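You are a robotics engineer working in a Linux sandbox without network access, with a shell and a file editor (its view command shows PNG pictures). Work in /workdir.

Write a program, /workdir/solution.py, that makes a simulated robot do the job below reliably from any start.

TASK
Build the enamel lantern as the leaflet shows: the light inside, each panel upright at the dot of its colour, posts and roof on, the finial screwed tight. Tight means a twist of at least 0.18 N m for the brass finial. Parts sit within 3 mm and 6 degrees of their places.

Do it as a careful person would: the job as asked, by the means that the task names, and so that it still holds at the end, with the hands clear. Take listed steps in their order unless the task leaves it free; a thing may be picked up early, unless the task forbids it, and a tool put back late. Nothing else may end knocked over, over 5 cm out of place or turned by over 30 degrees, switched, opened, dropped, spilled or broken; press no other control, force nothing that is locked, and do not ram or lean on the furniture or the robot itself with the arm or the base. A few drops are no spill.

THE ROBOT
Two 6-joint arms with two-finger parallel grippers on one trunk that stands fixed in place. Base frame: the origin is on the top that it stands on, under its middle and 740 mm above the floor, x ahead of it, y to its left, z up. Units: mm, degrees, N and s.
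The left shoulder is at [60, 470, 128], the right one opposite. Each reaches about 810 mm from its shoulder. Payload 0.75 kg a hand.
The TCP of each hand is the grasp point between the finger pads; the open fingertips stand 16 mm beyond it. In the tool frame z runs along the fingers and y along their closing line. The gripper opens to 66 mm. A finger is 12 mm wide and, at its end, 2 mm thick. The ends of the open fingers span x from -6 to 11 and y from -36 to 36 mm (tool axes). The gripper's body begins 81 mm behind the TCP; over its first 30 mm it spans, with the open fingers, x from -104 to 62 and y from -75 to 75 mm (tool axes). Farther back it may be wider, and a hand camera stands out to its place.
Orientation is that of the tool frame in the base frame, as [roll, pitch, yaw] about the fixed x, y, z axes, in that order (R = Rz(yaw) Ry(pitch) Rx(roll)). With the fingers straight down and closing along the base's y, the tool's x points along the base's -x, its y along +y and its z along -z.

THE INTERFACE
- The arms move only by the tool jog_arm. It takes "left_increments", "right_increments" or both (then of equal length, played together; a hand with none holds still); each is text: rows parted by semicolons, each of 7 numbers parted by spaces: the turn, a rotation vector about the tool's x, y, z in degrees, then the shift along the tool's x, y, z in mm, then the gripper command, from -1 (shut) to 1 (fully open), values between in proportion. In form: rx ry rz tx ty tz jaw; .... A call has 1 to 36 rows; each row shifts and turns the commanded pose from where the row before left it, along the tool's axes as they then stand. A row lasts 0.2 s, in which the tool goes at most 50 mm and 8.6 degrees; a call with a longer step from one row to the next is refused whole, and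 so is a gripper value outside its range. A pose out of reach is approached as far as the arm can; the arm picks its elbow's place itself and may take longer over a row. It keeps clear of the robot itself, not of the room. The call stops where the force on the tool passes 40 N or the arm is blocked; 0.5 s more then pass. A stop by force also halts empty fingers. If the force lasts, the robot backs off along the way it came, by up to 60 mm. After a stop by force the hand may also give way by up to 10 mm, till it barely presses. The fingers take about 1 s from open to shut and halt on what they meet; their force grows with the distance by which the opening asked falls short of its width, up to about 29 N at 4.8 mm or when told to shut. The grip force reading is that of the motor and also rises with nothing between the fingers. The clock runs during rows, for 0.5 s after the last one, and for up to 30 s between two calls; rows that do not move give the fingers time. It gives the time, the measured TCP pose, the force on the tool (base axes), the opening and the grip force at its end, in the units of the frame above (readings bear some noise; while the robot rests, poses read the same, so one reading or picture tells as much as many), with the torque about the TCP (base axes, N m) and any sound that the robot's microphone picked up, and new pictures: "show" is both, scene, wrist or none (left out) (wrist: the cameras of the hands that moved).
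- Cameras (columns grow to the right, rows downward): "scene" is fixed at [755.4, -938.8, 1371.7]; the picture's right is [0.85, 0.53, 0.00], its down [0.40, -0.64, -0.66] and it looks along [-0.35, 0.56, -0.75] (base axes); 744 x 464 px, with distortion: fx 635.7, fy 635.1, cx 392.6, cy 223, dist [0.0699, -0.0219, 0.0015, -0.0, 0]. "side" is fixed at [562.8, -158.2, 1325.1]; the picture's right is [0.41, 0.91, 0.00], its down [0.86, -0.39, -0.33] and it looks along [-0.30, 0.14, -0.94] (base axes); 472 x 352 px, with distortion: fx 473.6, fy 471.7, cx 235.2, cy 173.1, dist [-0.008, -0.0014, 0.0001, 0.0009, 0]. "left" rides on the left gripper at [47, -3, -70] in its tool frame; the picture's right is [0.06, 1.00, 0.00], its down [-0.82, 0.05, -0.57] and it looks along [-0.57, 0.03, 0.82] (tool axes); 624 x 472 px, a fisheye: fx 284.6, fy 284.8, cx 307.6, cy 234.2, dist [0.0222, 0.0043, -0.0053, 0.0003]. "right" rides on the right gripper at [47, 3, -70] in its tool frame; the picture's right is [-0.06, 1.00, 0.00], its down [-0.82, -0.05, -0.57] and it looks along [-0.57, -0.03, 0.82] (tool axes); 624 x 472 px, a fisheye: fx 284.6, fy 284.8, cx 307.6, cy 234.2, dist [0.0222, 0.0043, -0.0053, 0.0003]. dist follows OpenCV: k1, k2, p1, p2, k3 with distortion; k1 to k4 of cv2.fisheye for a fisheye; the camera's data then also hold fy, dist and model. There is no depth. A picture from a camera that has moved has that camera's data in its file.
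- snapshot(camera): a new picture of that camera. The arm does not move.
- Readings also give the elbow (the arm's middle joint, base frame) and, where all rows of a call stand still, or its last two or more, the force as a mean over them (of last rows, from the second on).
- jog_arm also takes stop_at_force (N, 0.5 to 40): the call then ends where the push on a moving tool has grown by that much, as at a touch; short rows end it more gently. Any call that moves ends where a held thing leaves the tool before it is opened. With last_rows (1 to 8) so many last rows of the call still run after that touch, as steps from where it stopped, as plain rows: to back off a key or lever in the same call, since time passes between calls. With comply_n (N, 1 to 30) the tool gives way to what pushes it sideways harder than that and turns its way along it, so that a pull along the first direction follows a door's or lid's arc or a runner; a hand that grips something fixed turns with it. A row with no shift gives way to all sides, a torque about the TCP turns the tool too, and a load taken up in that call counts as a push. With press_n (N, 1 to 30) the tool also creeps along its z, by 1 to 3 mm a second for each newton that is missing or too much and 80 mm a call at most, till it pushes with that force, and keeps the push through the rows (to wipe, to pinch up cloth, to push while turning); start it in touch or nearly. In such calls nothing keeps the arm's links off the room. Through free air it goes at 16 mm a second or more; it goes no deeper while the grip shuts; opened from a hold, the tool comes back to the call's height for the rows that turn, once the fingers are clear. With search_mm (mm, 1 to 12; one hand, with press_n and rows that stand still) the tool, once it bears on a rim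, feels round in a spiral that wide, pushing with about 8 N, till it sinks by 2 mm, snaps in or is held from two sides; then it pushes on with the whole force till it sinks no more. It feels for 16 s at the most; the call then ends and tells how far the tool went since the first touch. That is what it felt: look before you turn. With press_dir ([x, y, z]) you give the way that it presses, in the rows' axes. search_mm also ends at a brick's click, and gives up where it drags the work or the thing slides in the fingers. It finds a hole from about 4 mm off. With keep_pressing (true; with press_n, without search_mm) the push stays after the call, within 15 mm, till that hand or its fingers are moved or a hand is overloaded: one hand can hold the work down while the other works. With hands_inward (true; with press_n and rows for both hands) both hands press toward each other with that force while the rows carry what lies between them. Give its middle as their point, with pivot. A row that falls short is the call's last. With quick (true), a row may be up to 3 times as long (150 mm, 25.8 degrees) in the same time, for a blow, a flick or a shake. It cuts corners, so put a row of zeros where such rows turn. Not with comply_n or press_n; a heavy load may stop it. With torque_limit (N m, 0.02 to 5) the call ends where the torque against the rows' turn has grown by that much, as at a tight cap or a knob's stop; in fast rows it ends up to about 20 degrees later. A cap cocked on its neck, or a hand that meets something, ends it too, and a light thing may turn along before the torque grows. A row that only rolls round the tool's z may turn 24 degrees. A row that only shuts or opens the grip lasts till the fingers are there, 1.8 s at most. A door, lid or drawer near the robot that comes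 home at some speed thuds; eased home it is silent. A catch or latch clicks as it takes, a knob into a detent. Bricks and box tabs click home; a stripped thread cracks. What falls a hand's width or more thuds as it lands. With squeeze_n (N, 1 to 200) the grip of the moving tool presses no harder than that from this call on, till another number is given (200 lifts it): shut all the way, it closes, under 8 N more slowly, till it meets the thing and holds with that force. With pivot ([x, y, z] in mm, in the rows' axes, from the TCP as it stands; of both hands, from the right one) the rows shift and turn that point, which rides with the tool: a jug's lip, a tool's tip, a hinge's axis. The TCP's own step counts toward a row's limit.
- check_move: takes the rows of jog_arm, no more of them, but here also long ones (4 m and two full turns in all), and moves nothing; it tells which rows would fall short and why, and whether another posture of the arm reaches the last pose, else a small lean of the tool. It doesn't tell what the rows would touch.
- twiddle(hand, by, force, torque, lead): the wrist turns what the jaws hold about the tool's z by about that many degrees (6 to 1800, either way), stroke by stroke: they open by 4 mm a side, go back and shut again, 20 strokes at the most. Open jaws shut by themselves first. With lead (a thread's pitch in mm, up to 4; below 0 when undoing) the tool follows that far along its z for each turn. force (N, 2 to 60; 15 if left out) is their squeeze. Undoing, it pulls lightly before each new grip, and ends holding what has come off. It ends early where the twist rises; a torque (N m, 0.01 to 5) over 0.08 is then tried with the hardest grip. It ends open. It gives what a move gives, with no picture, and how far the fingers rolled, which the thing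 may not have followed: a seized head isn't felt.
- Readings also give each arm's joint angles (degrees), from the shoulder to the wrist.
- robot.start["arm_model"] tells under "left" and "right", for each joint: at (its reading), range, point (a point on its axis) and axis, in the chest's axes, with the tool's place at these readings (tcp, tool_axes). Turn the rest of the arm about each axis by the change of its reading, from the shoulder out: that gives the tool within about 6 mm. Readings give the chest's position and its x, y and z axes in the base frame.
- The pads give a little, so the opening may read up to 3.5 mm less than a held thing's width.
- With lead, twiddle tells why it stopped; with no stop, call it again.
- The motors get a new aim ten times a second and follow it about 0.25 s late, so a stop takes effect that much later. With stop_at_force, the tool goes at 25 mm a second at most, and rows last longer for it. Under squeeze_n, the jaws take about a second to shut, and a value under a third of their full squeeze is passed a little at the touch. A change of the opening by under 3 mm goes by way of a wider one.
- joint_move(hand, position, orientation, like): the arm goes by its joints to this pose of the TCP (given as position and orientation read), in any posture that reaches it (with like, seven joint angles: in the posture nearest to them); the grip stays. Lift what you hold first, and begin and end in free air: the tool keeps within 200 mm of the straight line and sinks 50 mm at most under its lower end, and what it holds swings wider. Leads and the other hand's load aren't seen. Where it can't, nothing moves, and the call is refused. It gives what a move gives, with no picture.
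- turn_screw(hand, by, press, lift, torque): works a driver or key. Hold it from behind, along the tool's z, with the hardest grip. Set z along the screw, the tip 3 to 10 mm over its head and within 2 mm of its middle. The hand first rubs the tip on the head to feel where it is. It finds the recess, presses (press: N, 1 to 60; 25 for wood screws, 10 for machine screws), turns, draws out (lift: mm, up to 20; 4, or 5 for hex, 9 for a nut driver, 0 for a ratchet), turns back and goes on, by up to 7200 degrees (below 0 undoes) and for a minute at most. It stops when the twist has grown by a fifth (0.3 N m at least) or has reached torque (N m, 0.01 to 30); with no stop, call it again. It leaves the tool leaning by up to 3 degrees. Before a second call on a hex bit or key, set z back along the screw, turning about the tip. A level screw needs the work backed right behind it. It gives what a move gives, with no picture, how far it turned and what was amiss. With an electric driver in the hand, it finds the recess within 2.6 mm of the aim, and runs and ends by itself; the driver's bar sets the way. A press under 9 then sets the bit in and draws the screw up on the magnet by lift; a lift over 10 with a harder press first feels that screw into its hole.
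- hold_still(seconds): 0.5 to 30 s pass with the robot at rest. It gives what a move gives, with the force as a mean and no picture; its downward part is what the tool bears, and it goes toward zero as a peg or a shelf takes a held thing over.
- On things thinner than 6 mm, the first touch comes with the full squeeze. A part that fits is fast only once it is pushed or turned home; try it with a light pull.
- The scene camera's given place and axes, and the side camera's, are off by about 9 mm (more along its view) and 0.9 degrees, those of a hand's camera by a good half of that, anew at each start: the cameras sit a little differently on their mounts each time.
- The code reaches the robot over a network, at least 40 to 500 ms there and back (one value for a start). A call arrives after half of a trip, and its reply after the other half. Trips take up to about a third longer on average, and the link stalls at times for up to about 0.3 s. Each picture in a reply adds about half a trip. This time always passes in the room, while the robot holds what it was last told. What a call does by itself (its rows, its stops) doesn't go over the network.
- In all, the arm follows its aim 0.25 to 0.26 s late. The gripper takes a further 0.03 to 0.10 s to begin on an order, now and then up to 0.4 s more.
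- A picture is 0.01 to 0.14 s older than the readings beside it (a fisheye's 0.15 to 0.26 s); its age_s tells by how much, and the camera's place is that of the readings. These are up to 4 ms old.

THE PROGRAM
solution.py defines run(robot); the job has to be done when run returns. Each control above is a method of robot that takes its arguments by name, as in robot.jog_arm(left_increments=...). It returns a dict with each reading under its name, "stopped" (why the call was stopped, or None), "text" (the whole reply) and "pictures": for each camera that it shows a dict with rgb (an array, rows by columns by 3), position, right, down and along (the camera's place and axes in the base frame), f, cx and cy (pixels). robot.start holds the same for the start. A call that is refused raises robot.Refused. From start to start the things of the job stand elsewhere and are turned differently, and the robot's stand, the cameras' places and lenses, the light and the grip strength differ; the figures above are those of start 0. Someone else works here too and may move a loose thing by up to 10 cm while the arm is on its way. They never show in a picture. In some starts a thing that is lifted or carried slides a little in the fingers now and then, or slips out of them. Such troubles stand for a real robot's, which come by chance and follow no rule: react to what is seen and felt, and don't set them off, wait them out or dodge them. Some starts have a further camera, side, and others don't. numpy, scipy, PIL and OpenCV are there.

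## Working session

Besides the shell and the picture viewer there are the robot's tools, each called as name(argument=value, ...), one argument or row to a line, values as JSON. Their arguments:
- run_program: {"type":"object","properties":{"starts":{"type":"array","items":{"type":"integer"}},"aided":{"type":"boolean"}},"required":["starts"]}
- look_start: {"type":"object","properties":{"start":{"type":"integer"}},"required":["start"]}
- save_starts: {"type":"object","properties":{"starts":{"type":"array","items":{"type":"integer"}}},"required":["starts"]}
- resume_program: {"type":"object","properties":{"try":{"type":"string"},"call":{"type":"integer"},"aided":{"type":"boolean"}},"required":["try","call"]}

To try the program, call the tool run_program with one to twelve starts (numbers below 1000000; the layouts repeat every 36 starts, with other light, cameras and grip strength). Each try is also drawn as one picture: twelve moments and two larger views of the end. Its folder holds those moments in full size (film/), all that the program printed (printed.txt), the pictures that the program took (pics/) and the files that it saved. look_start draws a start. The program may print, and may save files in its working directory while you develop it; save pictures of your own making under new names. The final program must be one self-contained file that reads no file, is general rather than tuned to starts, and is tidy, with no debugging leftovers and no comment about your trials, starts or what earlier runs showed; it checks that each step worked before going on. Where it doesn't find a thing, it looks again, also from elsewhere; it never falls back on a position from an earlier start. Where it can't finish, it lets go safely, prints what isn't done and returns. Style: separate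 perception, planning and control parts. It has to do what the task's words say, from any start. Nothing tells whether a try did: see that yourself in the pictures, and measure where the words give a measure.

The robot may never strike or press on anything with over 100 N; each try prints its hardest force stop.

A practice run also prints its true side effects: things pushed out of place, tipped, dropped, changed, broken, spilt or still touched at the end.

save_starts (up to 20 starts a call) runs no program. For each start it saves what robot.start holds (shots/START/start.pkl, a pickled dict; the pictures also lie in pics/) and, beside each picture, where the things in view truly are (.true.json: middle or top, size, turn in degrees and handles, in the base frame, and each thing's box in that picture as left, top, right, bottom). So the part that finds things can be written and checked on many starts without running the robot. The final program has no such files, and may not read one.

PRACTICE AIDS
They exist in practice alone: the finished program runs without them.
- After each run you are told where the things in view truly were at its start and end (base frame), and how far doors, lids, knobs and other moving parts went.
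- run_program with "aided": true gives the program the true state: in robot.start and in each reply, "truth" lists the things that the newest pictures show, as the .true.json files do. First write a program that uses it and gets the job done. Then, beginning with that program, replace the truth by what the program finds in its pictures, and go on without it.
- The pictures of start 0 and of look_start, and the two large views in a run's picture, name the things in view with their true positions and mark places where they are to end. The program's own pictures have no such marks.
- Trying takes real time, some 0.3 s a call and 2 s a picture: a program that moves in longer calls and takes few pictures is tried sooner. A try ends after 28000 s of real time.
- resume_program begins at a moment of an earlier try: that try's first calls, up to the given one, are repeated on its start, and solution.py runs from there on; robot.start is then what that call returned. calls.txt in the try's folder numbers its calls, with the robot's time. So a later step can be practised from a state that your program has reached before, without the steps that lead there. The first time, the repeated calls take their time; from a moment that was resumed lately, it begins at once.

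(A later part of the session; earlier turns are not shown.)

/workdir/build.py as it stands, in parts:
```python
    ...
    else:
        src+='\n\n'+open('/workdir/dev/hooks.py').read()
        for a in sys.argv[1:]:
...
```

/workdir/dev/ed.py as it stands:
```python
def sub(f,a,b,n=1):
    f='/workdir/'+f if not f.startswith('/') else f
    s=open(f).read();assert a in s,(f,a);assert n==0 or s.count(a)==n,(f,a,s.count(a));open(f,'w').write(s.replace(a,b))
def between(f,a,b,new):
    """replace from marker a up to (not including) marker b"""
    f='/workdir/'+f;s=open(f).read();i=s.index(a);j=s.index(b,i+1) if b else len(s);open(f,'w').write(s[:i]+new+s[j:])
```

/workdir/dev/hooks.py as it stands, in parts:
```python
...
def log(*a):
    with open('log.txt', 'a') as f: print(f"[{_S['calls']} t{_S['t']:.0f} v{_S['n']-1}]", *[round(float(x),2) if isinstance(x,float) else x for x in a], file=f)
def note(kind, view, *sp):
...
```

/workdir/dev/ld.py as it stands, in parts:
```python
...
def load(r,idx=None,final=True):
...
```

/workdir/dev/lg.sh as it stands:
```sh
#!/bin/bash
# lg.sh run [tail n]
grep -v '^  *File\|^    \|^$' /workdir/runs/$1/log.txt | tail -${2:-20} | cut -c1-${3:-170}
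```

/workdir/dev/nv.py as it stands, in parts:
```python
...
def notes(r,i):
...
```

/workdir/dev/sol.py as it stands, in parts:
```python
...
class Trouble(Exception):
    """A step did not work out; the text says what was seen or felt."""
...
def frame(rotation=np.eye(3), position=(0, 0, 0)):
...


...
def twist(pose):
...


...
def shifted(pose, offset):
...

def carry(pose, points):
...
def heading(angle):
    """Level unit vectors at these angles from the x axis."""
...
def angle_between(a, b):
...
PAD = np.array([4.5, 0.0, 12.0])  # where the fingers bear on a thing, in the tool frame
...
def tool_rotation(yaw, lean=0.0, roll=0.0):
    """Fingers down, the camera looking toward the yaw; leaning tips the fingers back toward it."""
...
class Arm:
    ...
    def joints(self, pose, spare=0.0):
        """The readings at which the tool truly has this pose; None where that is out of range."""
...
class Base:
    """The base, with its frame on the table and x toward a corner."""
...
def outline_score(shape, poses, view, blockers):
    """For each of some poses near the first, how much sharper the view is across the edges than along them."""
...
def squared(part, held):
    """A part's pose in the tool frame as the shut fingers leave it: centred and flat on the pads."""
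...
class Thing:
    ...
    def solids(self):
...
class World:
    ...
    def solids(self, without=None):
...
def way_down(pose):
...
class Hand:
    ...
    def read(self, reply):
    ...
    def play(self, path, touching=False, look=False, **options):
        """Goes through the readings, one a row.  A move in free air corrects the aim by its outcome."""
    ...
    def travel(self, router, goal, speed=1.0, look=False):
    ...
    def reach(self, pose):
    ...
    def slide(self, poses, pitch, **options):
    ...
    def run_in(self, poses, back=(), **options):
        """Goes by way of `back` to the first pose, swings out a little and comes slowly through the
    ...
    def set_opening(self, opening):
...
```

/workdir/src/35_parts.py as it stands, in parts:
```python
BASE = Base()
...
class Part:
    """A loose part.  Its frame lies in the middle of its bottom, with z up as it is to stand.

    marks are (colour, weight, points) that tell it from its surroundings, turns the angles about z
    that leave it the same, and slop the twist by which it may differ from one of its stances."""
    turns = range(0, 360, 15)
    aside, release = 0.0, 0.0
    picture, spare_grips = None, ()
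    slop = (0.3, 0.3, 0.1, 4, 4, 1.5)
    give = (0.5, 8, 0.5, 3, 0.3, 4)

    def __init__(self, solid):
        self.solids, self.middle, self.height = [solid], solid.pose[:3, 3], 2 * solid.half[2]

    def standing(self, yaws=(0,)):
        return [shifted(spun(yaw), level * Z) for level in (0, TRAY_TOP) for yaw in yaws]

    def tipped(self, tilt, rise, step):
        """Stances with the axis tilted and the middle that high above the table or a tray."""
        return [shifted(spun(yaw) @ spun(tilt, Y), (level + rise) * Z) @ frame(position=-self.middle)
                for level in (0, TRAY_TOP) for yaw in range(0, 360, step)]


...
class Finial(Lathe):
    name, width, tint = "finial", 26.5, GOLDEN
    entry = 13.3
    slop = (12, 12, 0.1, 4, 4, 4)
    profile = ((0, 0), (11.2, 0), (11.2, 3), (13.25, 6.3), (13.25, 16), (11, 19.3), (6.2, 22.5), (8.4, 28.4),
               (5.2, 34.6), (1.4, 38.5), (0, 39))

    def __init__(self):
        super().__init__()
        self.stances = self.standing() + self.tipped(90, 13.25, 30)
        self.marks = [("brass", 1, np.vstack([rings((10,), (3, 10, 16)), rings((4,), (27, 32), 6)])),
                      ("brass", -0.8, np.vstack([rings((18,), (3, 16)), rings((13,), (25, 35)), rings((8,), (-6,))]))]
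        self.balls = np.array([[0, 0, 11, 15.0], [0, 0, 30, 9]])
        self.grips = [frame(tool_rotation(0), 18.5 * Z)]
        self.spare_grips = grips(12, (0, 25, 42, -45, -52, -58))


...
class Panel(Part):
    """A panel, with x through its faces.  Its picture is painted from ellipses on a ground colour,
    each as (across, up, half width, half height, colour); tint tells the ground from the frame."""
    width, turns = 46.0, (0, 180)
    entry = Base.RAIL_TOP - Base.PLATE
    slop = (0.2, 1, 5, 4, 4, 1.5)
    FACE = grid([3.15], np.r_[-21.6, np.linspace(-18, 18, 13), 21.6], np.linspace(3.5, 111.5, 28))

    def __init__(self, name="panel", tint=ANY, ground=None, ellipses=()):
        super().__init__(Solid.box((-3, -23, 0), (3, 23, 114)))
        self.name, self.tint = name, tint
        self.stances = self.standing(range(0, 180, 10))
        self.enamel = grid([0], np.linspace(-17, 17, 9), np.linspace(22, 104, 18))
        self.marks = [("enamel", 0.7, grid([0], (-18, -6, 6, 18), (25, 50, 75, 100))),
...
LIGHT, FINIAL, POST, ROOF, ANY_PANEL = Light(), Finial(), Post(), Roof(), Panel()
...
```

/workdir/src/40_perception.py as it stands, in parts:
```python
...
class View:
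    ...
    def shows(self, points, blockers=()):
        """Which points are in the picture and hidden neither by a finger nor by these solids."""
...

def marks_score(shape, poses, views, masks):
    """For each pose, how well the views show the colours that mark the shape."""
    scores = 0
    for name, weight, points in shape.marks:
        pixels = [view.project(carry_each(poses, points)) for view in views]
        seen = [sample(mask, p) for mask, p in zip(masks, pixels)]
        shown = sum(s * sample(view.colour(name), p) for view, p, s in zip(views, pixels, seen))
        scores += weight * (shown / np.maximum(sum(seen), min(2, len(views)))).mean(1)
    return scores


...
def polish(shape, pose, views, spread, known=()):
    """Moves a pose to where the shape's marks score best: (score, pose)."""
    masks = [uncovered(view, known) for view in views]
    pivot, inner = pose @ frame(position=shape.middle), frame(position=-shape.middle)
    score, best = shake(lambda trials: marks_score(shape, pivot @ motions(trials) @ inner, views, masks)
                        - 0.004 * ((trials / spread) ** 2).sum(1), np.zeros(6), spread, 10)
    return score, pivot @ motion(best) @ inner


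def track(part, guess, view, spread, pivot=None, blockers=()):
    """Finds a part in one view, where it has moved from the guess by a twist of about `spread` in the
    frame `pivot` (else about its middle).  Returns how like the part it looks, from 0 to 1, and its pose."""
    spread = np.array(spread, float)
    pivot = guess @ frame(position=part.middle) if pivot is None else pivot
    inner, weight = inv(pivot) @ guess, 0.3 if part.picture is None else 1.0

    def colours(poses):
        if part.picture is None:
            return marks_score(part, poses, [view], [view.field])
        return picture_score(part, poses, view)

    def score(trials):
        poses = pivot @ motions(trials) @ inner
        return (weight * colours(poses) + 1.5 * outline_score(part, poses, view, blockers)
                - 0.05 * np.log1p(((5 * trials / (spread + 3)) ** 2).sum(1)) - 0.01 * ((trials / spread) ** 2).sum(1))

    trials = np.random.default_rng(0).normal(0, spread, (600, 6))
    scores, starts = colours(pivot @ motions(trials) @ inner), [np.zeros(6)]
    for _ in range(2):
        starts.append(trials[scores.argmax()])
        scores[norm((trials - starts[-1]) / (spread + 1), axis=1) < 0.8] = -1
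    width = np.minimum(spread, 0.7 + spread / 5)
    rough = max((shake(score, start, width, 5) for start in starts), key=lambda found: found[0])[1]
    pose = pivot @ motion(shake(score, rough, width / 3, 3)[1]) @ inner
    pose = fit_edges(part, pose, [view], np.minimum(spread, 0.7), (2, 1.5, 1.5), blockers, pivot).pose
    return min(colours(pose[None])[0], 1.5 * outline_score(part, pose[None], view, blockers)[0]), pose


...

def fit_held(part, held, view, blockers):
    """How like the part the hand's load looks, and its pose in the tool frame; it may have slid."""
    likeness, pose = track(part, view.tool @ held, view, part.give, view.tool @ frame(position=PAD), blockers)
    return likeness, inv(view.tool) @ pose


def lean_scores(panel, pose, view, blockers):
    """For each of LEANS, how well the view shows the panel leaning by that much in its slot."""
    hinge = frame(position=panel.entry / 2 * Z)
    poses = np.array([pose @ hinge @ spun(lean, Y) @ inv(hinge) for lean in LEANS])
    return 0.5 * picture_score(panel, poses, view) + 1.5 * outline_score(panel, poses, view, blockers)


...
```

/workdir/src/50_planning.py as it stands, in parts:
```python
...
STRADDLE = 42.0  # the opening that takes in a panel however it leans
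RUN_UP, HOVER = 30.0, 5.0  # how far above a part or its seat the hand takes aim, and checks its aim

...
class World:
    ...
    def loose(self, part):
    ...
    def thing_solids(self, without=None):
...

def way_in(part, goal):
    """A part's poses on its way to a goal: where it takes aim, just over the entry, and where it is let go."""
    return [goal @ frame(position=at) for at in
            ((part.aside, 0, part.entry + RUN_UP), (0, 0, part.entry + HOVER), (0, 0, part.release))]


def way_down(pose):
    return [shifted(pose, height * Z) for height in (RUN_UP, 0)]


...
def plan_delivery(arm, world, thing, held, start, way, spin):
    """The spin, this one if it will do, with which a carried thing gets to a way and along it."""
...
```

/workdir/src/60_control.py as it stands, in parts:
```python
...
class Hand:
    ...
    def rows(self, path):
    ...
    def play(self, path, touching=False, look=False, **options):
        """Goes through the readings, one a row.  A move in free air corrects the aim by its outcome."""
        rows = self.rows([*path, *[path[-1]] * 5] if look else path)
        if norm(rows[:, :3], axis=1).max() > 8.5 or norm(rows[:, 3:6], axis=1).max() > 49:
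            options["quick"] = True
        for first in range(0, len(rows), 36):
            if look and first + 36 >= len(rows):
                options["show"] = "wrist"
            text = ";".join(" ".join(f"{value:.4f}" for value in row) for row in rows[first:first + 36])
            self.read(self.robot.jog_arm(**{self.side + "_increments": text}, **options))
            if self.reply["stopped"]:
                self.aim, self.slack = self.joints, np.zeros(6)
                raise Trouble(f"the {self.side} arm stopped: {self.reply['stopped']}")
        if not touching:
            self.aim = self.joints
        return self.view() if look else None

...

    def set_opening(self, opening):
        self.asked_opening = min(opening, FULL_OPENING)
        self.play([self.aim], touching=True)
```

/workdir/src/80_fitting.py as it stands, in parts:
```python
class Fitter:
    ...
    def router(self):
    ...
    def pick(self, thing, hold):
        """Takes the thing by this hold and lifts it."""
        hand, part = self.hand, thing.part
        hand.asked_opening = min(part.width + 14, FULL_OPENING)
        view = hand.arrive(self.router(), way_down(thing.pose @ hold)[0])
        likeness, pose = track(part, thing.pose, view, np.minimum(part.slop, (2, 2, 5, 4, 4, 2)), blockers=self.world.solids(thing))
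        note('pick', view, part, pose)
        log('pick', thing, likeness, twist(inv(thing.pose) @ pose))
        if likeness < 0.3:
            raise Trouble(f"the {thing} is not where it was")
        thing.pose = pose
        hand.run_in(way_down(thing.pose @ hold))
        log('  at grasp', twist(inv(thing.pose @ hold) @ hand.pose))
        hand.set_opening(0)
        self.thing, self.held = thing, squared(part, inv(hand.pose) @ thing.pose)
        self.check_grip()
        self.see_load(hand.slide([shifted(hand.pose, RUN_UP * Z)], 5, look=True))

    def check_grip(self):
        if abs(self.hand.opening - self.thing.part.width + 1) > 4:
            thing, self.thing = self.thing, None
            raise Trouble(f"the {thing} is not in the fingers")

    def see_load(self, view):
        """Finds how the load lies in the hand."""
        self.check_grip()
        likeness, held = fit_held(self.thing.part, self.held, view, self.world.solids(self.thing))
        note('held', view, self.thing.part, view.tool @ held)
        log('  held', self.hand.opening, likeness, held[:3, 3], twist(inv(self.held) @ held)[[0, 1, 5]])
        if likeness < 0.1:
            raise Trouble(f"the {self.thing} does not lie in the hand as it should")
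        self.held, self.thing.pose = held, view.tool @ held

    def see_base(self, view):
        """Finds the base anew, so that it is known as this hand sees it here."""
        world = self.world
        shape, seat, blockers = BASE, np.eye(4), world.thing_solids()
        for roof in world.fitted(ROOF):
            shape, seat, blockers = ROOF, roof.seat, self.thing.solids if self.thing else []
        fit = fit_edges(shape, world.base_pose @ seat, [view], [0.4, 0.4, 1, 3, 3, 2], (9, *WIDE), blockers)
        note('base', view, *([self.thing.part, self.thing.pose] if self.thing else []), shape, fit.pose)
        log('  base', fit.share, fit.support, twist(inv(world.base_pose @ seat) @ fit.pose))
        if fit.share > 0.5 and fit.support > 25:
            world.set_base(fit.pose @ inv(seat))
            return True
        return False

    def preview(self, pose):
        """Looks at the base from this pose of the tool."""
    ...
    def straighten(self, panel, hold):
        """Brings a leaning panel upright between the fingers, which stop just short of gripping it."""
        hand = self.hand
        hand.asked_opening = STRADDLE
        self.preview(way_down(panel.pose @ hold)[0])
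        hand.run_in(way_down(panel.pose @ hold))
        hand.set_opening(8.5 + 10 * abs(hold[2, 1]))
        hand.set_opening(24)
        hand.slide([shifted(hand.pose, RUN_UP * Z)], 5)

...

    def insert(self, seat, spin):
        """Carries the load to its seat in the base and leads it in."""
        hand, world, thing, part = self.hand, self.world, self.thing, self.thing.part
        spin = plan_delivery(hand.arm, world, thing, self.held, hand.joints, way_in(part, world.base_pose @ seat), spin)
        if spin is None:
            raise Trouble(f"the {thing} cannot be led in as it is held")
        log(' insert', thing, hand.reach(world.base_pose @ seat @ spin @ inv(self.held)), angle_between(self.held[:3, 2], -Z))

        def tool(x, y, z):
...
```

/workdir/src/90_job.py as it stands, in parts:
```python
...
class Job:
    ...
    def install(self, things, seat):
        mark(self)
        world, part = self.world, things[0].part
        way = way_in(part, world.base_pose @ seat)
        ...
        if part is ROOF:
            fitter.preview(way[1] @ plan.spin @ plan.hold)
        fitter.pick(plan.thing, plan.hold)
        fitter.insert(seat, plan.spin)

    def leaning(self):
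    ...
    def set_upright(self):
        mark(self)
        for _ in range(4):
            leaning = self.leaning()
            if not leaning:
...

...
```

View /workdir/pics/m.png

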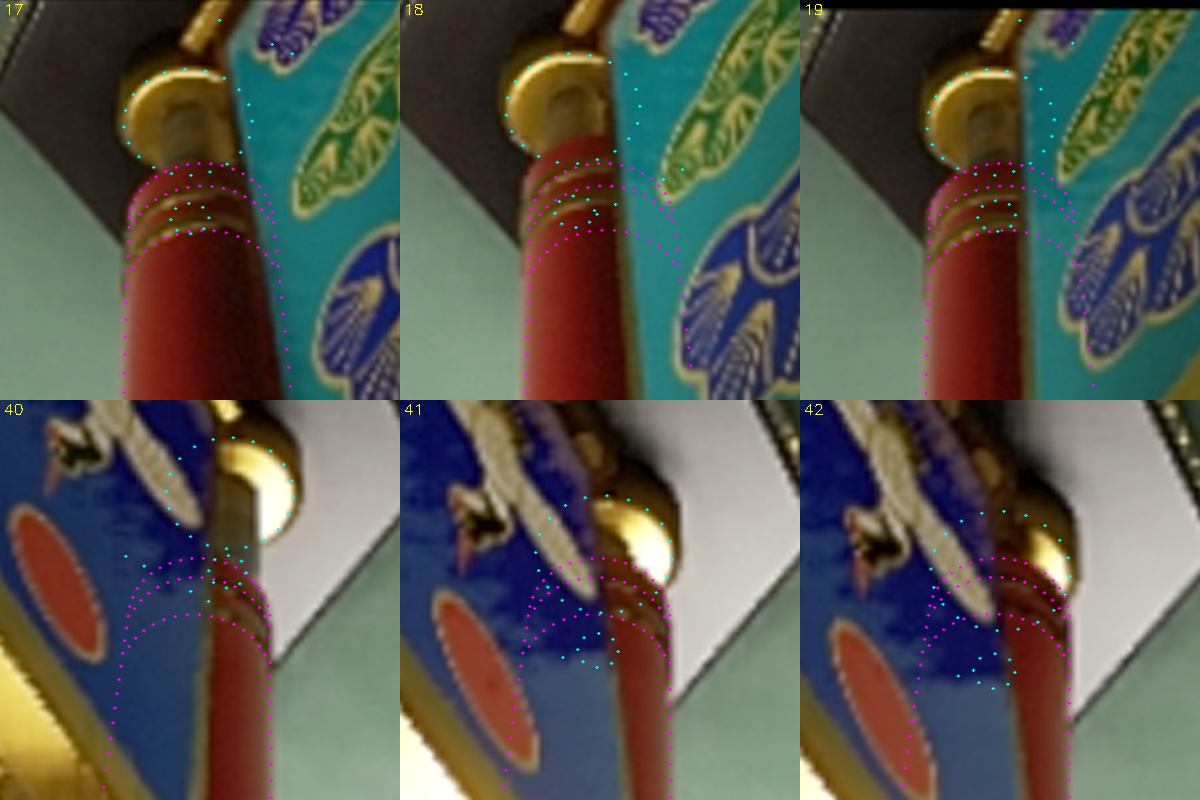

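```bash
cd /workdir && python3 - <<'E'
import sys;sys.path.insert(0,'dev')
from ed import *
f='src/40_perception.py'
sub(f,'''def marks_score(shape, poses, views, masks):
    """For each pose, how well the views show the colours that mark the shape."""
    scores = 0
    for name, weight, points in shape.marks:''','''def marks_score(marks, poses, views, masks):
    """For each pose of a shape, how well the views show the colours that mark it."""
    scores = np.zeros(len(poses))
    for name, weight, points in marks:''')
sub(f,"marks_score(shape, pivot @","marks_score(shape.marks, pivot @")
sub(f,"marks_score(part, poses, [view], [view.field])","marks_score(marks, poses, [view], [view.field])")
sub(f,"""weight = inv(pivot) @ guess, 0.3 if part.picture is None else 1.0
""","""weight = inv(pivot) @ guess, 0.3 if part.picture is None else 1.0
    marks = [(name, share, points[shown]) for name, share, points in part.marks
             if (shown := view.shows(carry(guess, points), blockers)).any()]
""")
f='src/50_planning.py'
between(f,"def way_in","def way_down",'''def way_in(part, goal):
    """A part's poses on its way to a goal: where it takes aim, where it turns straight down, where
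    its aim is checked, and where it is let go."""
    return [goal @ frame(position=at) for at in ((part.aside, 0, part.entry + RUN_UP), (0, 0, part.entry + 3 * HOVER),
                                                 (0, 0, part.entry + HOVER), (0, 0, part.release))]


''')
sub(f,"RUN_UP, HOVER = 30.0, 5.0","RUN_UP, HOVER = 30.0, 4.0")
sub('src/90_job.py',"fitter.preview(way[1] @","fitter.preview(way[2] @")
sub('src/90_job.py',"""        fitter.insert(seat, plan.spin)
""","""        fitter.lead_in(seat, plan.spin)
        if part is FINIAL: return
        fitter.put_home()
""")
sub('src/90_job.py',"for _ in range(4):\n            leaning","for _ in range(7):\n            leaning")
sub('src/35_parts.py',"    entry = Base.RAIL_TOP - Base.PLATE\n","    entry, release = Base.RAIL_TOP - Base.PLATE, 1.0\n")
sub('src/35_parts.py',"aside, release = 0.0, 0.0","aside, release = 0.0, -2.0")
sub('src/50_planning.py',"(0, 0, part.release))]","(0, 0, max(part.release, 0)))]")
f='src/80_fitting.py'
sub(f,"if likeness < 0.1:","if likeness < 0.04:")
sub(f,"""        hand.set_opening(8.5 + 10 * abs(hold[2, 1]))
        hand.set_opening(24)
""","""        for gap in (8, 11.5, 15, 24):
            hand.set_opening(gap + 10 * abs(hold[2, 1]))
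""")
between(f,"    def insert(self",None,'''    def over_seat(self, offset):
        """The tool's pose that puts the load at this offset from its seat."""
        return self.world.base_pose @ self.seat @ frame(position=offset) @ self.spin @ inv(self.held)

    def offset(self):
        """How far the load is from its seat."""
        return (inv(self.world.base_pose @ self.seat) @ self.hand.pose @ self.held)[:3, 3]

    def see_both(self, view):
        self.see_load(view)
        if self.thing.part is not ROOF and not self.see_base(view):
            raise Trouble("the base is not where it was")
        log('   seen', self.offset())

    def take_aim(self, aim):
        """Runs in toward the seat till the load hovers over this point of it.  A part that has to
        pass between others tries that out beside them first."""
        part = self.thing.part
        asides = [part.aside / 2] * bool(part.aside) + [0] * 6
        for count, aside in enumerate(asides):
            way = way_in(part, frame(position=aim + aside * X))[:3]
            self.see_both(self.hand.run_in([self.over_seat(pose[:3, 3]) for pose in way], look=True))
            miss = self.offset() - way[-1][:3, 3]
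            if not aside and norm(miss * [1, 1, 0.3]) < 0.7 + 0.15 * count:
                return
        raise Trouble(f"the {self.thing} cannot be aimed at its place")

    def lead_in(self, seat, spin):
        """Carries the load to its seat in the base and starts it in."""
        hand, thing, part = self.hand, self.thing, self.thing.part
        way = way_in(part, self.world.base_pose @ seat)
        self.seat, self.spin = seat, plan_delivery(hand.arm, self.world, thing, self.held, hand.joints, way, spin)
        if self.spin is None:
            raise Trouble(f"the {thing} cannot be led in as it is held")
        log(' insert', thing, hand.reach(self.over_seat((0, 0, 0))), angle_between(self.held[:3, 2], -Z))
        self.see_both(hand.travel(self.router(), hand.reach(way[0] @ self.spin @ inv(self.held)), look=True))
        for aim in PROBES:
            self.take_aim(aim)
            hand.slide([shifted(hand.pose, (part.entry - 8 - self.offset()[2]) * Z)], 2.5, touching=True)
            log('   tried', self.offset(), hand.reply[hand.side + '_force'])
            if self.offset()[2] < part.entry - 4.5 or part is FINIAL:
                return
            hand.slide([shifted(hand.arm.pose(hand.aim), 18 * Z)], 4, touching=True)
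        raise Trouble(f"the {thing} does not go in")

    def put_home(self):
        """Lowers the load that is started in and lets go of it."""
        hand, world, thing, part = self.hand, self.world, self.thing, self.thing.part
        x, y, _ = self.offset()
        self.see_both(hand.slide([self.over_seat((x / 2, y / 2, part.release))], 4, touching=True, look=True))
        log('   home', self.offset(), hand.reply[hand.side + '_force'])
        hand.set_opening(part.width + 5)
        thing.seat, thing.pose, self.thing = self.seat @ self.spin, world.base_pose @ self.seat @ self.spin, None
        view = hand.slide([shifted(hand.pose, RUN_UP * Z)], 5, look=True)
        self.see_base(view)
        likeness, pose = track(part, thing.pose, view, [2, 2, 2, 1, 1, 4], thing.pose, world.thing_solids(thing))
        note('done', view, part, pose, BASE, world.base_pose)
        log('  RELEASED', likeness, twist(inv(thing.pose) @ pose))


PROBES = [0 * X, 0 * X, *(r * heading(a + 30 * r) for r in (1.8, 3.6) for a in (0, 180, 60, 240, 120, 300))]


''')
E
cat > dev/x4.py <<'E'
def resumed(job):
    w, L = job.world, job.hands['left']; f = job.fitters['left']
    job.install(w.loose(FINIAL), frame(position=(ROOF.SEAT + ROOF.height) * Z))
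    def rep(k):
        v = L.play([L.aim], touching=True, look=True); note('x', v, FINIAL, L.pose @ f.held)
        log(k, f.offset(), L.joints, L.reply['left_force'], L.reply['left_ft_torque'], [t for t in L.reply['truth'] if 'finial' in t['name'] or 'base' in t['name']])
    rep('touch')
    for k in range(4):
        r = L.robot.twiddle(hand='left', by=360, force=15, torque=0.3, lead=1.25)
        log(r['text'][:700]); L.read(r); L.aim = L.joints; L.asked_opening = L.opening
        rep(k)
E
python3 build.py x4 "RESUME='020_start6:286'"
```

```text
1875 lines
```

resume_program(
  try="020_start6",
  call=286,
  aided=true,
)

```text
start 6: the program ran to its end; ended at 1157 s after 6 calls; force stops 0; side effects: lantern finial is still touched; picture: runs/021_start6/film.png
truly, at the start (base frame, mm): lantern base middle [222.0, 13.0, 94.0], turned -10.0 degrees; blue crane panel middle [200.0, -280.0, 67.0], turned 90.0 degrees; teal pine panel middle [125.0, -190.0, 67.0], turned 90.0 degrees; yellow blossom panel middle [50.0, -280.0, 67.0], turned 90.0 degrees; blue crane panel middle [50.0, -190.0, 67.0], turned 90.0 degrees; teal pine panel middle [200.0, -190.0, 67.0], turned 90.0 degrees; yellow blossom panel middle [125.0, -280.0, 67.0], turned 90.0 degrees; red lantern post middle [95.0, 195.0, 63.0], turned 90.0 degrees; red lantern post middle [95.0, 255.0, 63.0], turned 90.0 degrees; red lantern post middle [95.0, 315.0, 63.0], turned 90.0 degrees; red lantern post middle [40.0, 195.0, 63.0], turned 90.0 degrees; red lantern post middle [40.0, 255.0, 63.0], turned 90.0 degrees; red lantern post middle [40.0, 315.0, 63.0], turned 90.0 degrees; cream ring light middle [246.0, -259.0, 29.0], turned 144.0 degrees; green lantern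 roof middle [220.0, 255.0, 34.0], turned 90.0 degrees; brass finial middle [327.0, -126.0, 20.0], turned 134.0 degrees
truly, at the end (base frame, mm): lantern base middle [222.0, 13.0, 94.0], turned -10.0 degrees; blue crane panel middle [276.0, 32.0, 75.0], turned 110.0 degrees; teal pine panel middle [212.0, -44.0, 75.0], turned 170.0 degrees; yellow blossom panel middle [265.0, -24.0, 75.0], turned 50.0 degrees; blue crane panel middle [174.0, -5.0, 75.0], turned 110.0 degrees; teal pine panel middle [231.0, 70.0, 75.0], turned 170.0 degrees; yellow blossom panel middle [178.0, 50.0, 75.0], turned -129.0 degrees; red lantern post middle [274.0, -113.0, 8.0], turned -61.0 degrees; red lantern post middle [180.0, -37.0, 83.0], turned 35.0 degrees; red lantern post middle [158.0, 24.0, 83.0], turned 171.0 degrees; red lantern post middle [286.0, 2.0, 83.0], turned 171.0 degrees; red lantern post middle [264.0, 63.0, 83.0], turned -115.0 degrees; red lantern post middle [199.0, 74.0, 83.0], turned -40.0 degrees; cream ring light middle [221.0, 12.0, 37.0], turned 68.0 degrees; green lantern roof middle [222.0, 14.0, 152.0], turned -135.0 degrees; brass finial middle [91.0, -85.0, 47.0], turned 150.0 degrees
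```

```bash
cd /workdir/dev && ./lg.sh 021_start6 12; cat > t48.py <<'E'
from nv import *
for r,ids in (('020_start6',(95,96,97,98,99)),('021_start6',(0,1))):
  for i in ids:
    v=load(r,[i],final=False)[0][i];s,p=notes(r,i)[0]
    print(r,i,marks_score(s.marks,p[None],[v],[v.field]),1.5*outline_score(s,p[None],v,[]))
E
python3 t48.py
```

```text
[286 t0 v-1] MARK
[287 t1137 v-1] LEANS {10: 0, 260: 1, 310: 0, 200: -6, 80: 1, 130: 0}
[289 t1147 v0] pick finial 0.53 [-0.24  0.34  0.    0.3   3.07 -0.51]
[290 t1152 v0]   at grasp [-0.04 -0.91  0.02 -2.14  0.78 -4.59]
[292 t1156 v1]   held 26.1 0.03 [ 3.18 -0.18 23.15] [ 1.94 -0.44 -0.6 ]
[292 t1156 v1] TROUBLE the finial does not lie in the hand as it should
[292 t1156 v1] END real 903 cpu 2
020_start6 95 [0.7] [0.57]
020_start6 96 [0.56] [0.21]
020_start6 97 [0.56] [0.13]
020_start6 98 [0.68] [0.53]
020_start6 99 [0.39] [0.07]
021_start6 0 [0.62] [0.53]
021_start6 1 [0.37] [0.03]
```

```bash
cd /workdir && python3 - <<'E'
import sys;sys.path.insert(0,'dev')
from ed import *
f='src/40_perception.py'
sub(f,"""    return min(colours(pose[None])[0], 1.5 * outline_score(part, pose[None], view, blockers)[0]), pose
""","""    return Sighting(pose, colours(pose[None])[0], 1.5 * outline_score(part, pose[None], view, blockers)[0])
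""")
sub(f,"""def track(part""","""# colours and outline tell, from 0 to about 1, how much what is seen there looks like the part.
Sighting = namedtuple("Sighting", "pose colours outline")


def track(part""")
sub(f,"""(else about its middle).  Returns how like the part it looks, from 0 to 1, and its pose.\"\"\"""","""(else about its middle).\"\"\"""")
between(f,"def fit_held","def lean_scores","")
f='src/80_fitting.py'
between(f,"        likeness, pose = track(part, thing.pose, view, np.min","        hand.set_opening(0)",'''        seen = track(part, thing.pose, view, np.minimum(part.slop, (2, 2, 5, 4, 4, 2)), blockers=self.world.solids(thing))
        note('pick', view, part, seen.pose)
        log('pick', thing, seen.colours, seen.outline, twist(inv(thing.pose) @ seen.pose))
        if min(seen.colours, seen.outline) < 0.3:
            raise Trouble(f"the {thing} is not where it was")
        thing.pose = seen.pose
        for _ in range(3):
            hand.run_in(way_down(thing.pose @ hold))
            miss = inv(thing.pose @ hold) @ hand.pose
            log('  at grasp', twist(miss))
            if norm(miss[:3, 3] / part.leeway) < 1:
                break
''')
between(f,"        likeness, held = fit_held","    def see_base",'''        thing = self.thing
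        seen = track(thing.part, view.tool @ self.held, view, thing.part.give, view.tool @ frame(position=PAD),
                     self.world.solids(thing))
        note('held', view, thing.part, seen.pose)
        log('  held', self.hand.opening, seen.colours, seen.outline, (inv(view.tool) @ seen.pose)[:3, 3], twist(inv(view.tool @ self.held) @ seen.pose)[[0, 1, 5]])
        if seen.colours < 0.15:
            raise Trouble(f"the {thing} does not lie in the hand as it should")
        self.held, thing.pose = inv(view.tool) @ seen.pose, seen.pose

''')
sub(f,"""        likeness, pose = track(part, thing.pose, view, [2, 2, 2, 1, 1, 4], thing.pose, world.thing_solids(thing))
        note('done', view, part, pose, BASE, world.base_pose)
        log('  RELEASED', likeness, twist(inv(thing.pose) @ pose))""","""        seen = track(part, thing.pose, view, [2, 4, 2, 1, 1, 4], thing.pose, world.thing_solids(thing))
        note('done', view, part, seen.pose, BASE, world.base_pose)
        log('  RELEASED', seen.colours, seen.outline, twist(inv(thing.pose) @ seen.pose))""")
sub('src/35_parts.py',"    give = (0.5, 8, 0.5, 3, 0.3, 4)\n","    give = (0.5, 8, 0.5, 3, 0.3, 4)\n    leeway = (3.5, 3, 3)\n")
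sub('src/35_parts.py',"    entry = 13.3\n","    entry, leeway = 13.3, (1, 3, 1.7)\n")
E
python3 build.py x4 "RESUME='020_start6:286'"
```

```text
1880 lines
```

resume_program(
  try="020_start6",
  call=286,
  aided=true,
)

```text
start 6: the program ran to its end; ended at 1233 s after 22 calls; force stops 0; side effects: none; picture: runs/022_start6/film.png
truly, at the start (base frame, mm): lantern base middle [222.0, 13.0, 94.0], turned -10.0 degrees; blue crane panel middle [200.0, -280.0, 67.0], turned 90.0 degrees; teal pine panel middle [125.0, -190.0, 67.0], turned 90.0 degrees; yellow blossom panel middle [50.0, -280.0, 67.0], turned 90.0 degrees; blue crane panel middle [50.0, -190.0, 67.0], turned 90.0 degrees; teal pine panel middle [200.0, -190.0, 67.0], turned 90.0 degrees; yellow blossom panel middle [125.0, -280.0, 67.0], turned 90.0 degrees; red lantern post middle [95.0, 195.0, 63.0], turned 90.0 degrees; red lantern post middle [95.0, 255.0, 63.0], turned 90.0 degrees; red lantern post middle [95.0, 315.0, 63.0], turned 90.0 degrees; red lantern post middle [40.0, 195.0, 63.0], turned 90.0 degrees; red lantern post middle [40.0, 255.0, 63.0], turned 90.0 degrees; red lantern post middle [40.0, 315.0, 63.0], turned 90.0 degrees; cream ring light middle [246.0, -259.0, 29.0], turned 144.0 degrees; green lantern roof middle [220.0, 255.0, 34.0], turned 90.0 degrees; brass finial middle [327.0, -126.0, 20.0], turned 134.0 degrees
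truly, at the end (base frame, mm): lantern base middle [222.0, 13.0, 94.0], turned -10.0 degrees; blue crane panel middle [276.0, 32.0, 75.0], turned 110.0 degrees; teal pine panel middle [212.0, -44.0, 75.0], turned 170.0 degrees; yellow blossom panel middle [265.0, -24.0, 75.0], turned 50.0 degrees; red lantern post middle [274.0, -113.0, 8.0], turned -61.0 degrees; red lantern post middle [181.0, -37.0, 83.0], turned 36.0 degrees; red lantern post middle [287.0, 2.0, 83.0], turned 171.0 degrees; green lantern roof middle [222.0, 14.0, 152.0], turned -135.0 degrees; brass finial middle [91.0, -11.0, 14.0], turned -112.0 degrees; post peg board middle [160.0, 256.0, 13.0], turned 90.0 degrees; panel rack board middle [165.0, -235.0, 12.0], turned 90.0 degrees; lantern leaflet middle [-212.0, 9.0, 133.0], turned 92.0 degrees
```

```bash
cd /workdir/dev && ./lg.sh 022_start6 42 900
```

```text
left_mean force: [0.69, -1.14, 0.98]
left_ft_torque: [0.05, 0.03, -0.02]
left_opening: 0.1
left_grasp_force: 25.9
left_joint angles: [70.0, 24.5, 0.0, 60.9, -0.6, 95.4, -56.0]
left_elbow: [120.2, 301.7, 374.4]
right_position: [289.9, -429.0, 256.1]
right_orientation: [176.5, 2.1, -119.0]
right_force: [0.1, 0.0, -0.6]
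right_mean force: [0.38, -0.09, 0.02]
right_ft_torque: [0.01, 0.03, 0.01]
right_opening: 40.0
right_grasp_force: 0.2
right_joint angles: [6.8, -22.5, 0.0, 107.3, 3.8, 96.9, -53.9]
right_elbow: [-2.0, -476.1, 427.0]
chest position: [0.1, -0.2, 127.9]
chest axes: [[1.0
[306 t1229 v9] 2 [-2.47  4.55  1.95] [ 70.04  24.35  61.13  -0.58  95.27 -56.01] [0.5, -0.1, 0.4] [0.0, 0.05, -0.04] [{'name': 'lantern base', 'centre': [222.0, 13.0, 94.0], 'size': [188.0, 163.0, 187.0], 'yaw': -10.0, 'tilt': 0, 'foot_top_z': [0.0, 187.0]}, {'name': 'brass finial', 'centre': [91.0, -11.0, 14.0], 'size': [27.0, 27.0, 39.0], 'yaw': -112.0, 'tilt': 90, 'foot_top_z': [-5.0, 32.0]}]
[307 t1231 v9] STOPPED the jaws are shut, and hold nothing
[307 t1231 v9] t: 1231.2
left_position: [224.0, 24.4, 200.6]
left_orientation: [-179.7, -0.9, 54.0]
left_force: [1.0, -1.1, 1.0]
left_mean force: [0.49, -0.86, 0.83]
left_ft_torque: [0.05, 0.03, -0.05]
left_opening: 0.1
left_grasp_force: 25.6
left_joint angles: [70.0, 24.5, 0.0, 60.9, -0.6, 95.4, -56.0]
left_elbow: [120.2, 301.7, 374.4]
right_position: [289.9, -429.0, 256.1]
right_orientation: [176.5, 2.1, -119.0]
right_force: [0.1, -0.2, 0.3]
right_mean force: [0.24, 0.0, 0.23]
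right_ft_torque: [-0.01, -0.02, -0.02]
right_opening: 40.0
right_grasp_force: 0.0
right_joint angles: [6.8, -22.5, 0.0, 107.3, 3.8, 96.9, -53.9]
right_elbow: [-2.0, -476.1, 427.0]
chest position: [0.1, -0.2, 127.9]
chest axes: [[1.
[308 t1233 v10] 3 [-2.47  4.55  1.85] [ 70.04  24.35  61.16  -0.58  95.24 -56.01] [0.8, -0.5, -0.1] [0.02, 0.06, -0.05] [{'name': 'lantern base', 'centre': [222.0, 13.0, 94.0], 'size': [188.0, 163.0, 187.0], 'yaw': -10.0, 'tilt': 0, 'foot_top_z': [0.0, 187.0]}, {'name': 'brass finial', 'centre': [91.0, -11.0, 14.0], 'size': [27.0, 27.0, 39.0], 'yaw': -112.0, 'tilt': 90, 'foot_top_z': [-5.0, 32.0]}]
[308 t1233 v10] END real 132 cpu 3
```

```bash
cd /workdir/dev && grep '^\[' ../runs/022_start6/log.txt | head -36 | cut -c1-130; grep twiddle ../runs/022_start6/replies.txt | head -1 | sed 's/| right_pos.*chest axes//' | cut -c1-900; python3 nv.py 022_start6 1 2f 3f 4f 5f 6f s=330 c=3
```

```text
[286 t0 v-1] MARK
[287 t1137 v-1] LEANS {10: 0, 260: 1, 310: 0, 200: -6, 80: 1}
[289 t1147 v0] pick finial 0.63 0.5 [-0.11  0.28 -0.01  0.23  3.02 -0.74]
[290 t1152 v0]   at grasp [-0.04 -0.45  0.11  0.16  1.66 -2.98]
[291 t1157 v0]   at grasp [ 0.01  0.66 -0.06  0.48  0.25  1.51]
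[292 t1163 v0]   at grasp [-0.14 -0.46  0.31  0.27  1.16 -1.46]
[294 t1167 v1]   held 26.3 0.34 0.01 [-0.21 -0.01 19.96] [ 0.64 -0.23 -0.2 ]
[294 t1167 v1]  insert finial [70.48 25.75 60.32 -1.2  94.32 -3.65] 1.04
[295 t1172 v2]   held 26.3 0.41 0.17 [-5.31 -0.   26.05] [-0.85  0.28 -6.  ]
[295 t1172 v2]   base 0.86 165.45 [-0.06 -0.14 -4.06 -0.04 -1.2  -0.26]
[295 t1172 v2]    seen [ 2.7  -7.23 39.04]
[296 t1178 v3]   held 26.3 0.35 0.2 [-5.81  0.13 25.76] [-0.25  0.04  0.3 ]
[296 t1178 v3]   base 0.87 118.95 [ 0.12 -0.06  0.1   0.18 -0.43  0.11]
[296 t1178 v3]    seen [-6.6   1.58 18.5 ]
[297 t1184 v4]   held 26.3 0.35 0.23 [-5.78  0.07 25.69] [ 0.32 -0.14  0.07]
[297 t1184 v4]   base 0.88 120.23 [-0.1   0.2  -0.05 -0.17  0.13 -0.09]
[297 t1184 v4]    seen [ 2.23 -0.43 17.27]
[298 t1191 v5]   held 26.3 0.36 0.24 [-5.77  0.14 25.77] [ 0.15 -0.17 -0.08]
[298 t1191 v5]   base 0.89 121.33 [-0.01 -0.02  0.02 -0.14 -0.01 -0.  ]
[298 t1191 v5]    seen [-0.68  0.55 17.01]
[299 t1193 v5]    tried [-0.52  1.08  6.67] [5.1, -11.2, 4.1]
[300 t1194 v6] touch [-0.66  1.22  6.67] [70.25 24.73 59.62 -0.75 96.66 -8.04] [4.1, -11.0, 3.1] [0.07, -0.04, -0.04] [{'name': 'l
[301 t1218 v6] STOPPED the grip shut on nothing
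[301 t1218 v6] t: 1218.4
[302 t1220 v7] 0 [-2.54  4.34  2.55] [ 70.03  24.42  60.91  -0.58  95.42 -56.01] [0.2, -1.7, 1.8] [0.07, 0.06, -0.05] [{'name': 'l
[303 t1223 v7] STOPPED the jaws are shut, and hold nothing
[303 t1223 v7] t: 1222.7
[304 t1225 v8] 1 [-2.54  4.48  2.25] [ 70.04  24.38  61.03  -0.58  95.34 -56.01] [0.4, -1.2, 0.7] [0.04, 0.0, -0.02] [{'name': 'la
[305 t1227 v8] STOPPED the jaws are shut, and hold nothing
[305 t1227 v8] t: 1227.0
[306 t1229 v9] 2 [-2.47  4.55  1.95] [ 70.04  24.35  61.13  -0.58  95.27 -56.01] [0.5, -0.1, 0.4] [0.0, 0.05, -0.04] [{'name': 'la
[307 t1231 v9] STOPPED the jaws are shut, and hold nothing
[307 t1231 v9] t: 1231.2
[308 t1233 v10] 3 [-2.47  4.55  1.85] [ 70.04  24.35  61.16  -0.58  95.24 -56.01] [0.8, -0.5, -0.1] [0.02, 0.06, -0.05] [{'name': 
[308 t1233 v10] END real 132 cpu 3
301 twiddle 26.9 {'hand': 'left', 'by': 360, 'force': 15, 'torque': 0.3, 'lead': 1.25} t: 1218.4 | left_position: [224.2, 24.2, 201.4] | left_orientation: [-179.7, -0.8, 54.0] | left_force: [1.5, -2.6, 0.9] | left_mean force: [1.08, -2.25, 1.87] | left_ft_torque: [0.05, 0.08, -0.08] | left_opening: 0.1 | left_grasp_force: 25.5 | left_joint angles: [70.0, 24.5, 0.0, 60.8, -0.6, 95.4, -56.0] | left_elbow: [120.2, 301.7, 374.4] : [[1.0, 0.0, 0.0], [0.0, 1.0, 0.0], [0.0, 0.0, 1.0]] | heard: thud | fingers rolled: 140.0 | strokes: 2 | stopped: the grip shut on nothing
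```

View /workdir/pics/m.png

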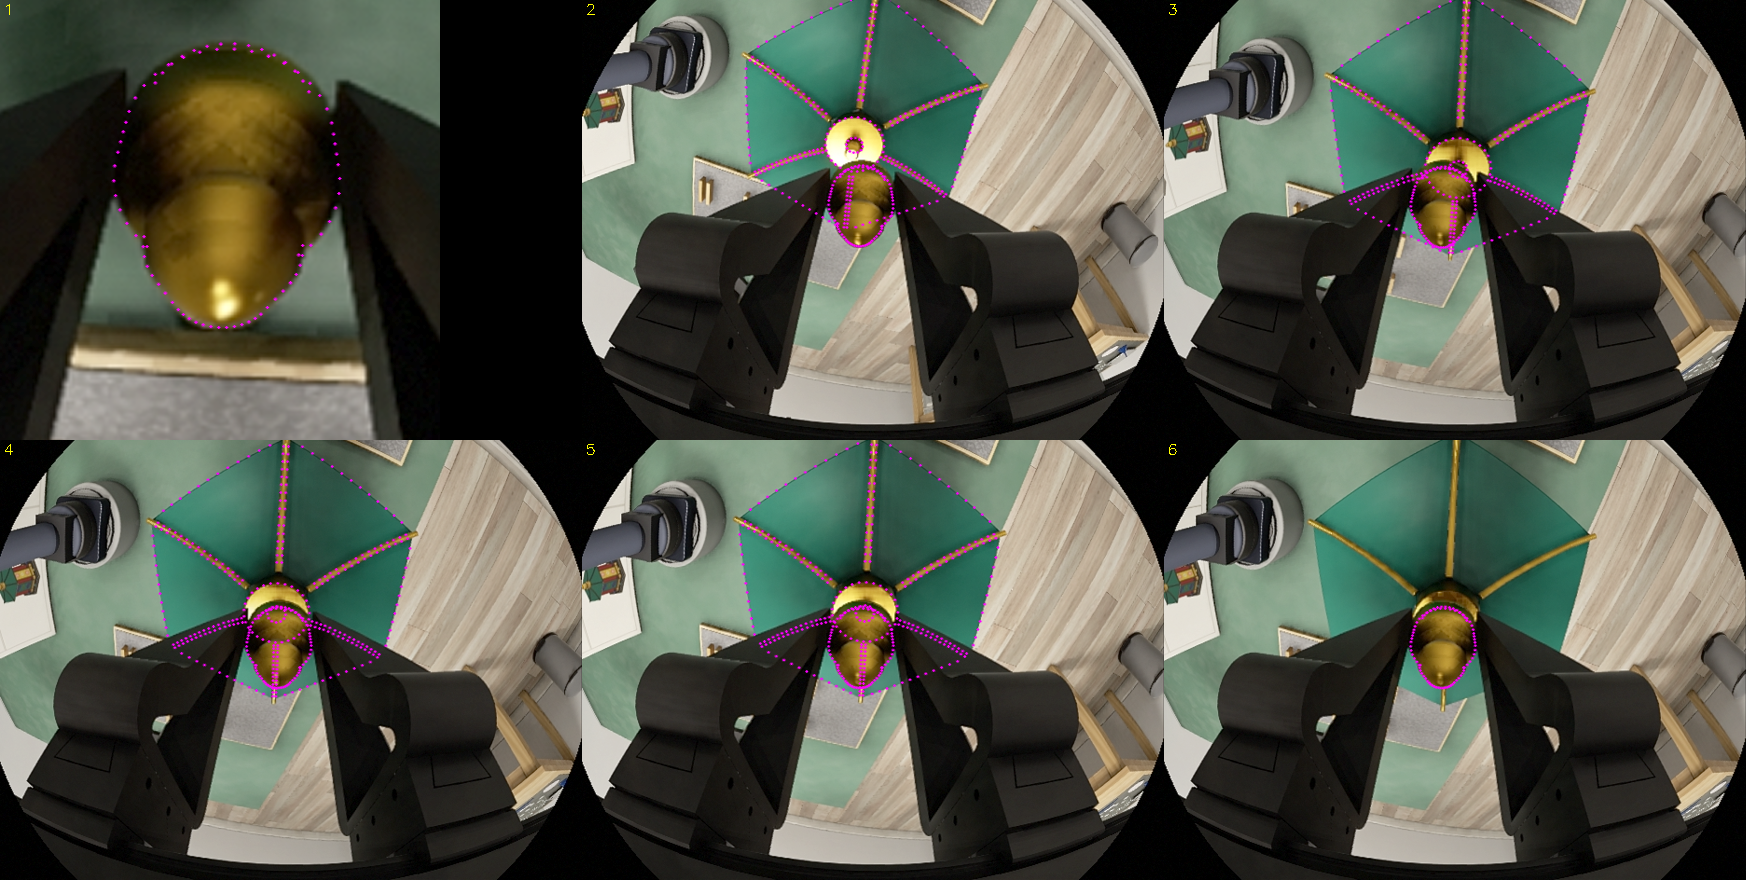

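```bash
cd /workdir && python3 - <<'E'
import sys;sys.path.insert(0,'dev')
from ed import *
sub('src/35_parts.py',"    entry, leeway = 13.3, (1, 3, 1.7)\n","    entry, give, leeway = 13.3, (0.2, 0.3, 0.2, 0.15, 0.1, 3), (2.5, 2.5, 1.7)\n")
f='src/80_fitting.py'
sub(f,"""        hand.set_opening(0)
        self.thing, self.held = thing, squared(part, inv(hand.pose) @ thing.pose)
""","""        hand.set_opening(0)
        self.thing, self.held = thing, squared(part, inv(hand.pose) @ thing.pose)
        if part is FINIAL and np.allclose(hold[:2, 3], 0):
            self.centre()
""")
sub(f,"    def check_grip",'''    def centre(self):
        """Grips the standing load again at right angles, which leaves it on the wrist's axis."""
        hand = self.hand
        hand.set_opening(self.thing.part.width + 12)
        hand.roll(-90 * np.sign(hand.joints[5]) * hand.arm.sign)
        hand.set_opening(0)
        self.held = frame(tool_rotation(0), self.held[2, 3] * Z)

    def check_grip''')
f='src/60_control.py'
sub(f,"    def set_opening",'''    def roll(self, angle, advance=0.0, pace=20.0, **options):
        """Turns the hand about its own axis while it advances along it."""
        count = int(abs(angle) / pace) + 1
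        poses = [self.arm.pose(self.aim) @ frame(position=advance * (k + 1) / count * Z) for k in range(count)]
        path = [self.reach(pose) + np.eye(6)[5] * self.arm.sign * angle * (k + 1) / count for k, pose in enumerate(poses)]
        return self.play(path, touching=True, **options)

    def set_opening''')
sub(f,"if norm(rows[:, :3], axis=1).max() > 8.5 or","if norm(rows[:, :3], axis=1).max() > 8.5 or") 
sub('dev/hooks.py',"*[round(float(x),2) if isinstance(x,float) else x for x in a]","*[round(float(x),2) if isinstance(x,(float,np.floating)) else x for x in a]")
E
cat > dev/x4.py <<'E'
def resumed(job):
    w, L = job.world, job.hands['left']; f = job.fitters['left']
    job.install(w.loose(FINIAL), frame(position=(ROOF.SEAT + ROOF.height) * Z))
    def rep(k, look=False):
        if look: v = L.play([L.aim], touching=True, look=True); note('x', v, FINIAL, L.pose @ f.held)
        log(k, f.offset(), round(L.joints[5]), L.opening, L.reply['left_force'], L.reply['left_ft_torque'], L.reply.get('heard'), [(t['centre'], t['yaw'], t['tilt']) for t in L.reply['truth'] if 'finial' in t['name'] or 'base' in t['name']] if look else '')
    rep('touch', True)
    s = L.arm.sign
    L.roll(-160 - s * L.aim[5], pace=15); rep('back')
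    for k in range(5):
        for j in range(2):
            L.roll(160, 1.0, pace=15); rep('on', j)
        L.set_opening(33); rep('open')
        L.roll(-320); rep('back', True)
        L.set_opening(0); rep('shut')
E
python3 build.py x4 "RESUME='020_start6:286'"
```

```text
1897 lines
```

resume_program(
  try="020_start6",
  call=286,
  aided=true,
)

```text
start 6: the program ran to its end; ended at 1209 s after 24 calls; force stops 0; side effects: none; picture: runs/023_start6/film.png
truly, at the start (base frame, mm): lantern base middle [222.0, 13.0, 94.0], turned -10.0 degrees; blue crane panel middle [200.0, -280.0, 67.0], turned 90.0 degrees; teal pine panel middle [125.0, -190.0, 67.0], turned 90.0 degrees; yellow blossom panel middle [50.0, -280.0, 67.0], turned 90.0 degrees; blue crane panel middle [50.0, -190.0, 67.0], turned 90.0 degrees; teal pine panel middle [200.0, -190.0, 67.0], turned 90.0 degrees; yellow blossom panel middle [125.0, -280.0, 67.0], turned 90.0 degrees; red lantern post middle [95.0, 195.0, 63.0], turned 90.0 degrees; red lantern post middle [95.0, 255.0, 63.0], turned 90.0 degrees; red lantern post middle [95.0, 315.0, 63.0], turned 90.0 degrees; red lantern post middle [40.0, 195.0, 63.0], turned 90.0 degrees; red lantern post middle [40.0, 255.0, 63.0], turned 90.0 degrees; red lantern post middle [40.0, 315.0, 63.0], turned 90.0 degrees; cream ring light middle [246.0, -259.0, 29.0], turned 144.0 degrees; green lantern roof middle [220.0, 255.0, 34.0], turned 90.0 degrees; brass finial middle [327.0, -126.0, 20.0], turned 134.0 degrees
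truly, at the end (base frame, mm): lantern base middle [222.0, 13.0, 94.0], turned -10.0 degrees; blue crane panel middle [276.0, 32.0, 75.0], turned 110.0 degrees; teal pine panel middle [212.0, -44.0, 75.0], turned 170.0 degrees; yellow blossom panel middle [265.0, -24.0, 75.0], turned 50.0 degrees; red lantern post middle [274.0, -113.0, 8.0], turned -61.0 degrees; red lantern post middle [181.0, -37.0, 83.0], turned 35.0 degrees; red lantern post middle [286.0, 2.0, 83.0], turned 171.0 degrees; green lantern roof middle [221.0, 13.0, 152.0], turned -136.0 degrees; brass finial middle [138.0, 195.0, 30.0], turned -150.0 degrees; post peg board middle [160.0, 255.0, 13.0], turned 90.0 degrees; panel rack board middle [165.0, -235.0, 12.0], turned 90.0 degrees; lantern leaflet middle [-212.0, 9.0, 133.0], turned 92.0 degrees
```

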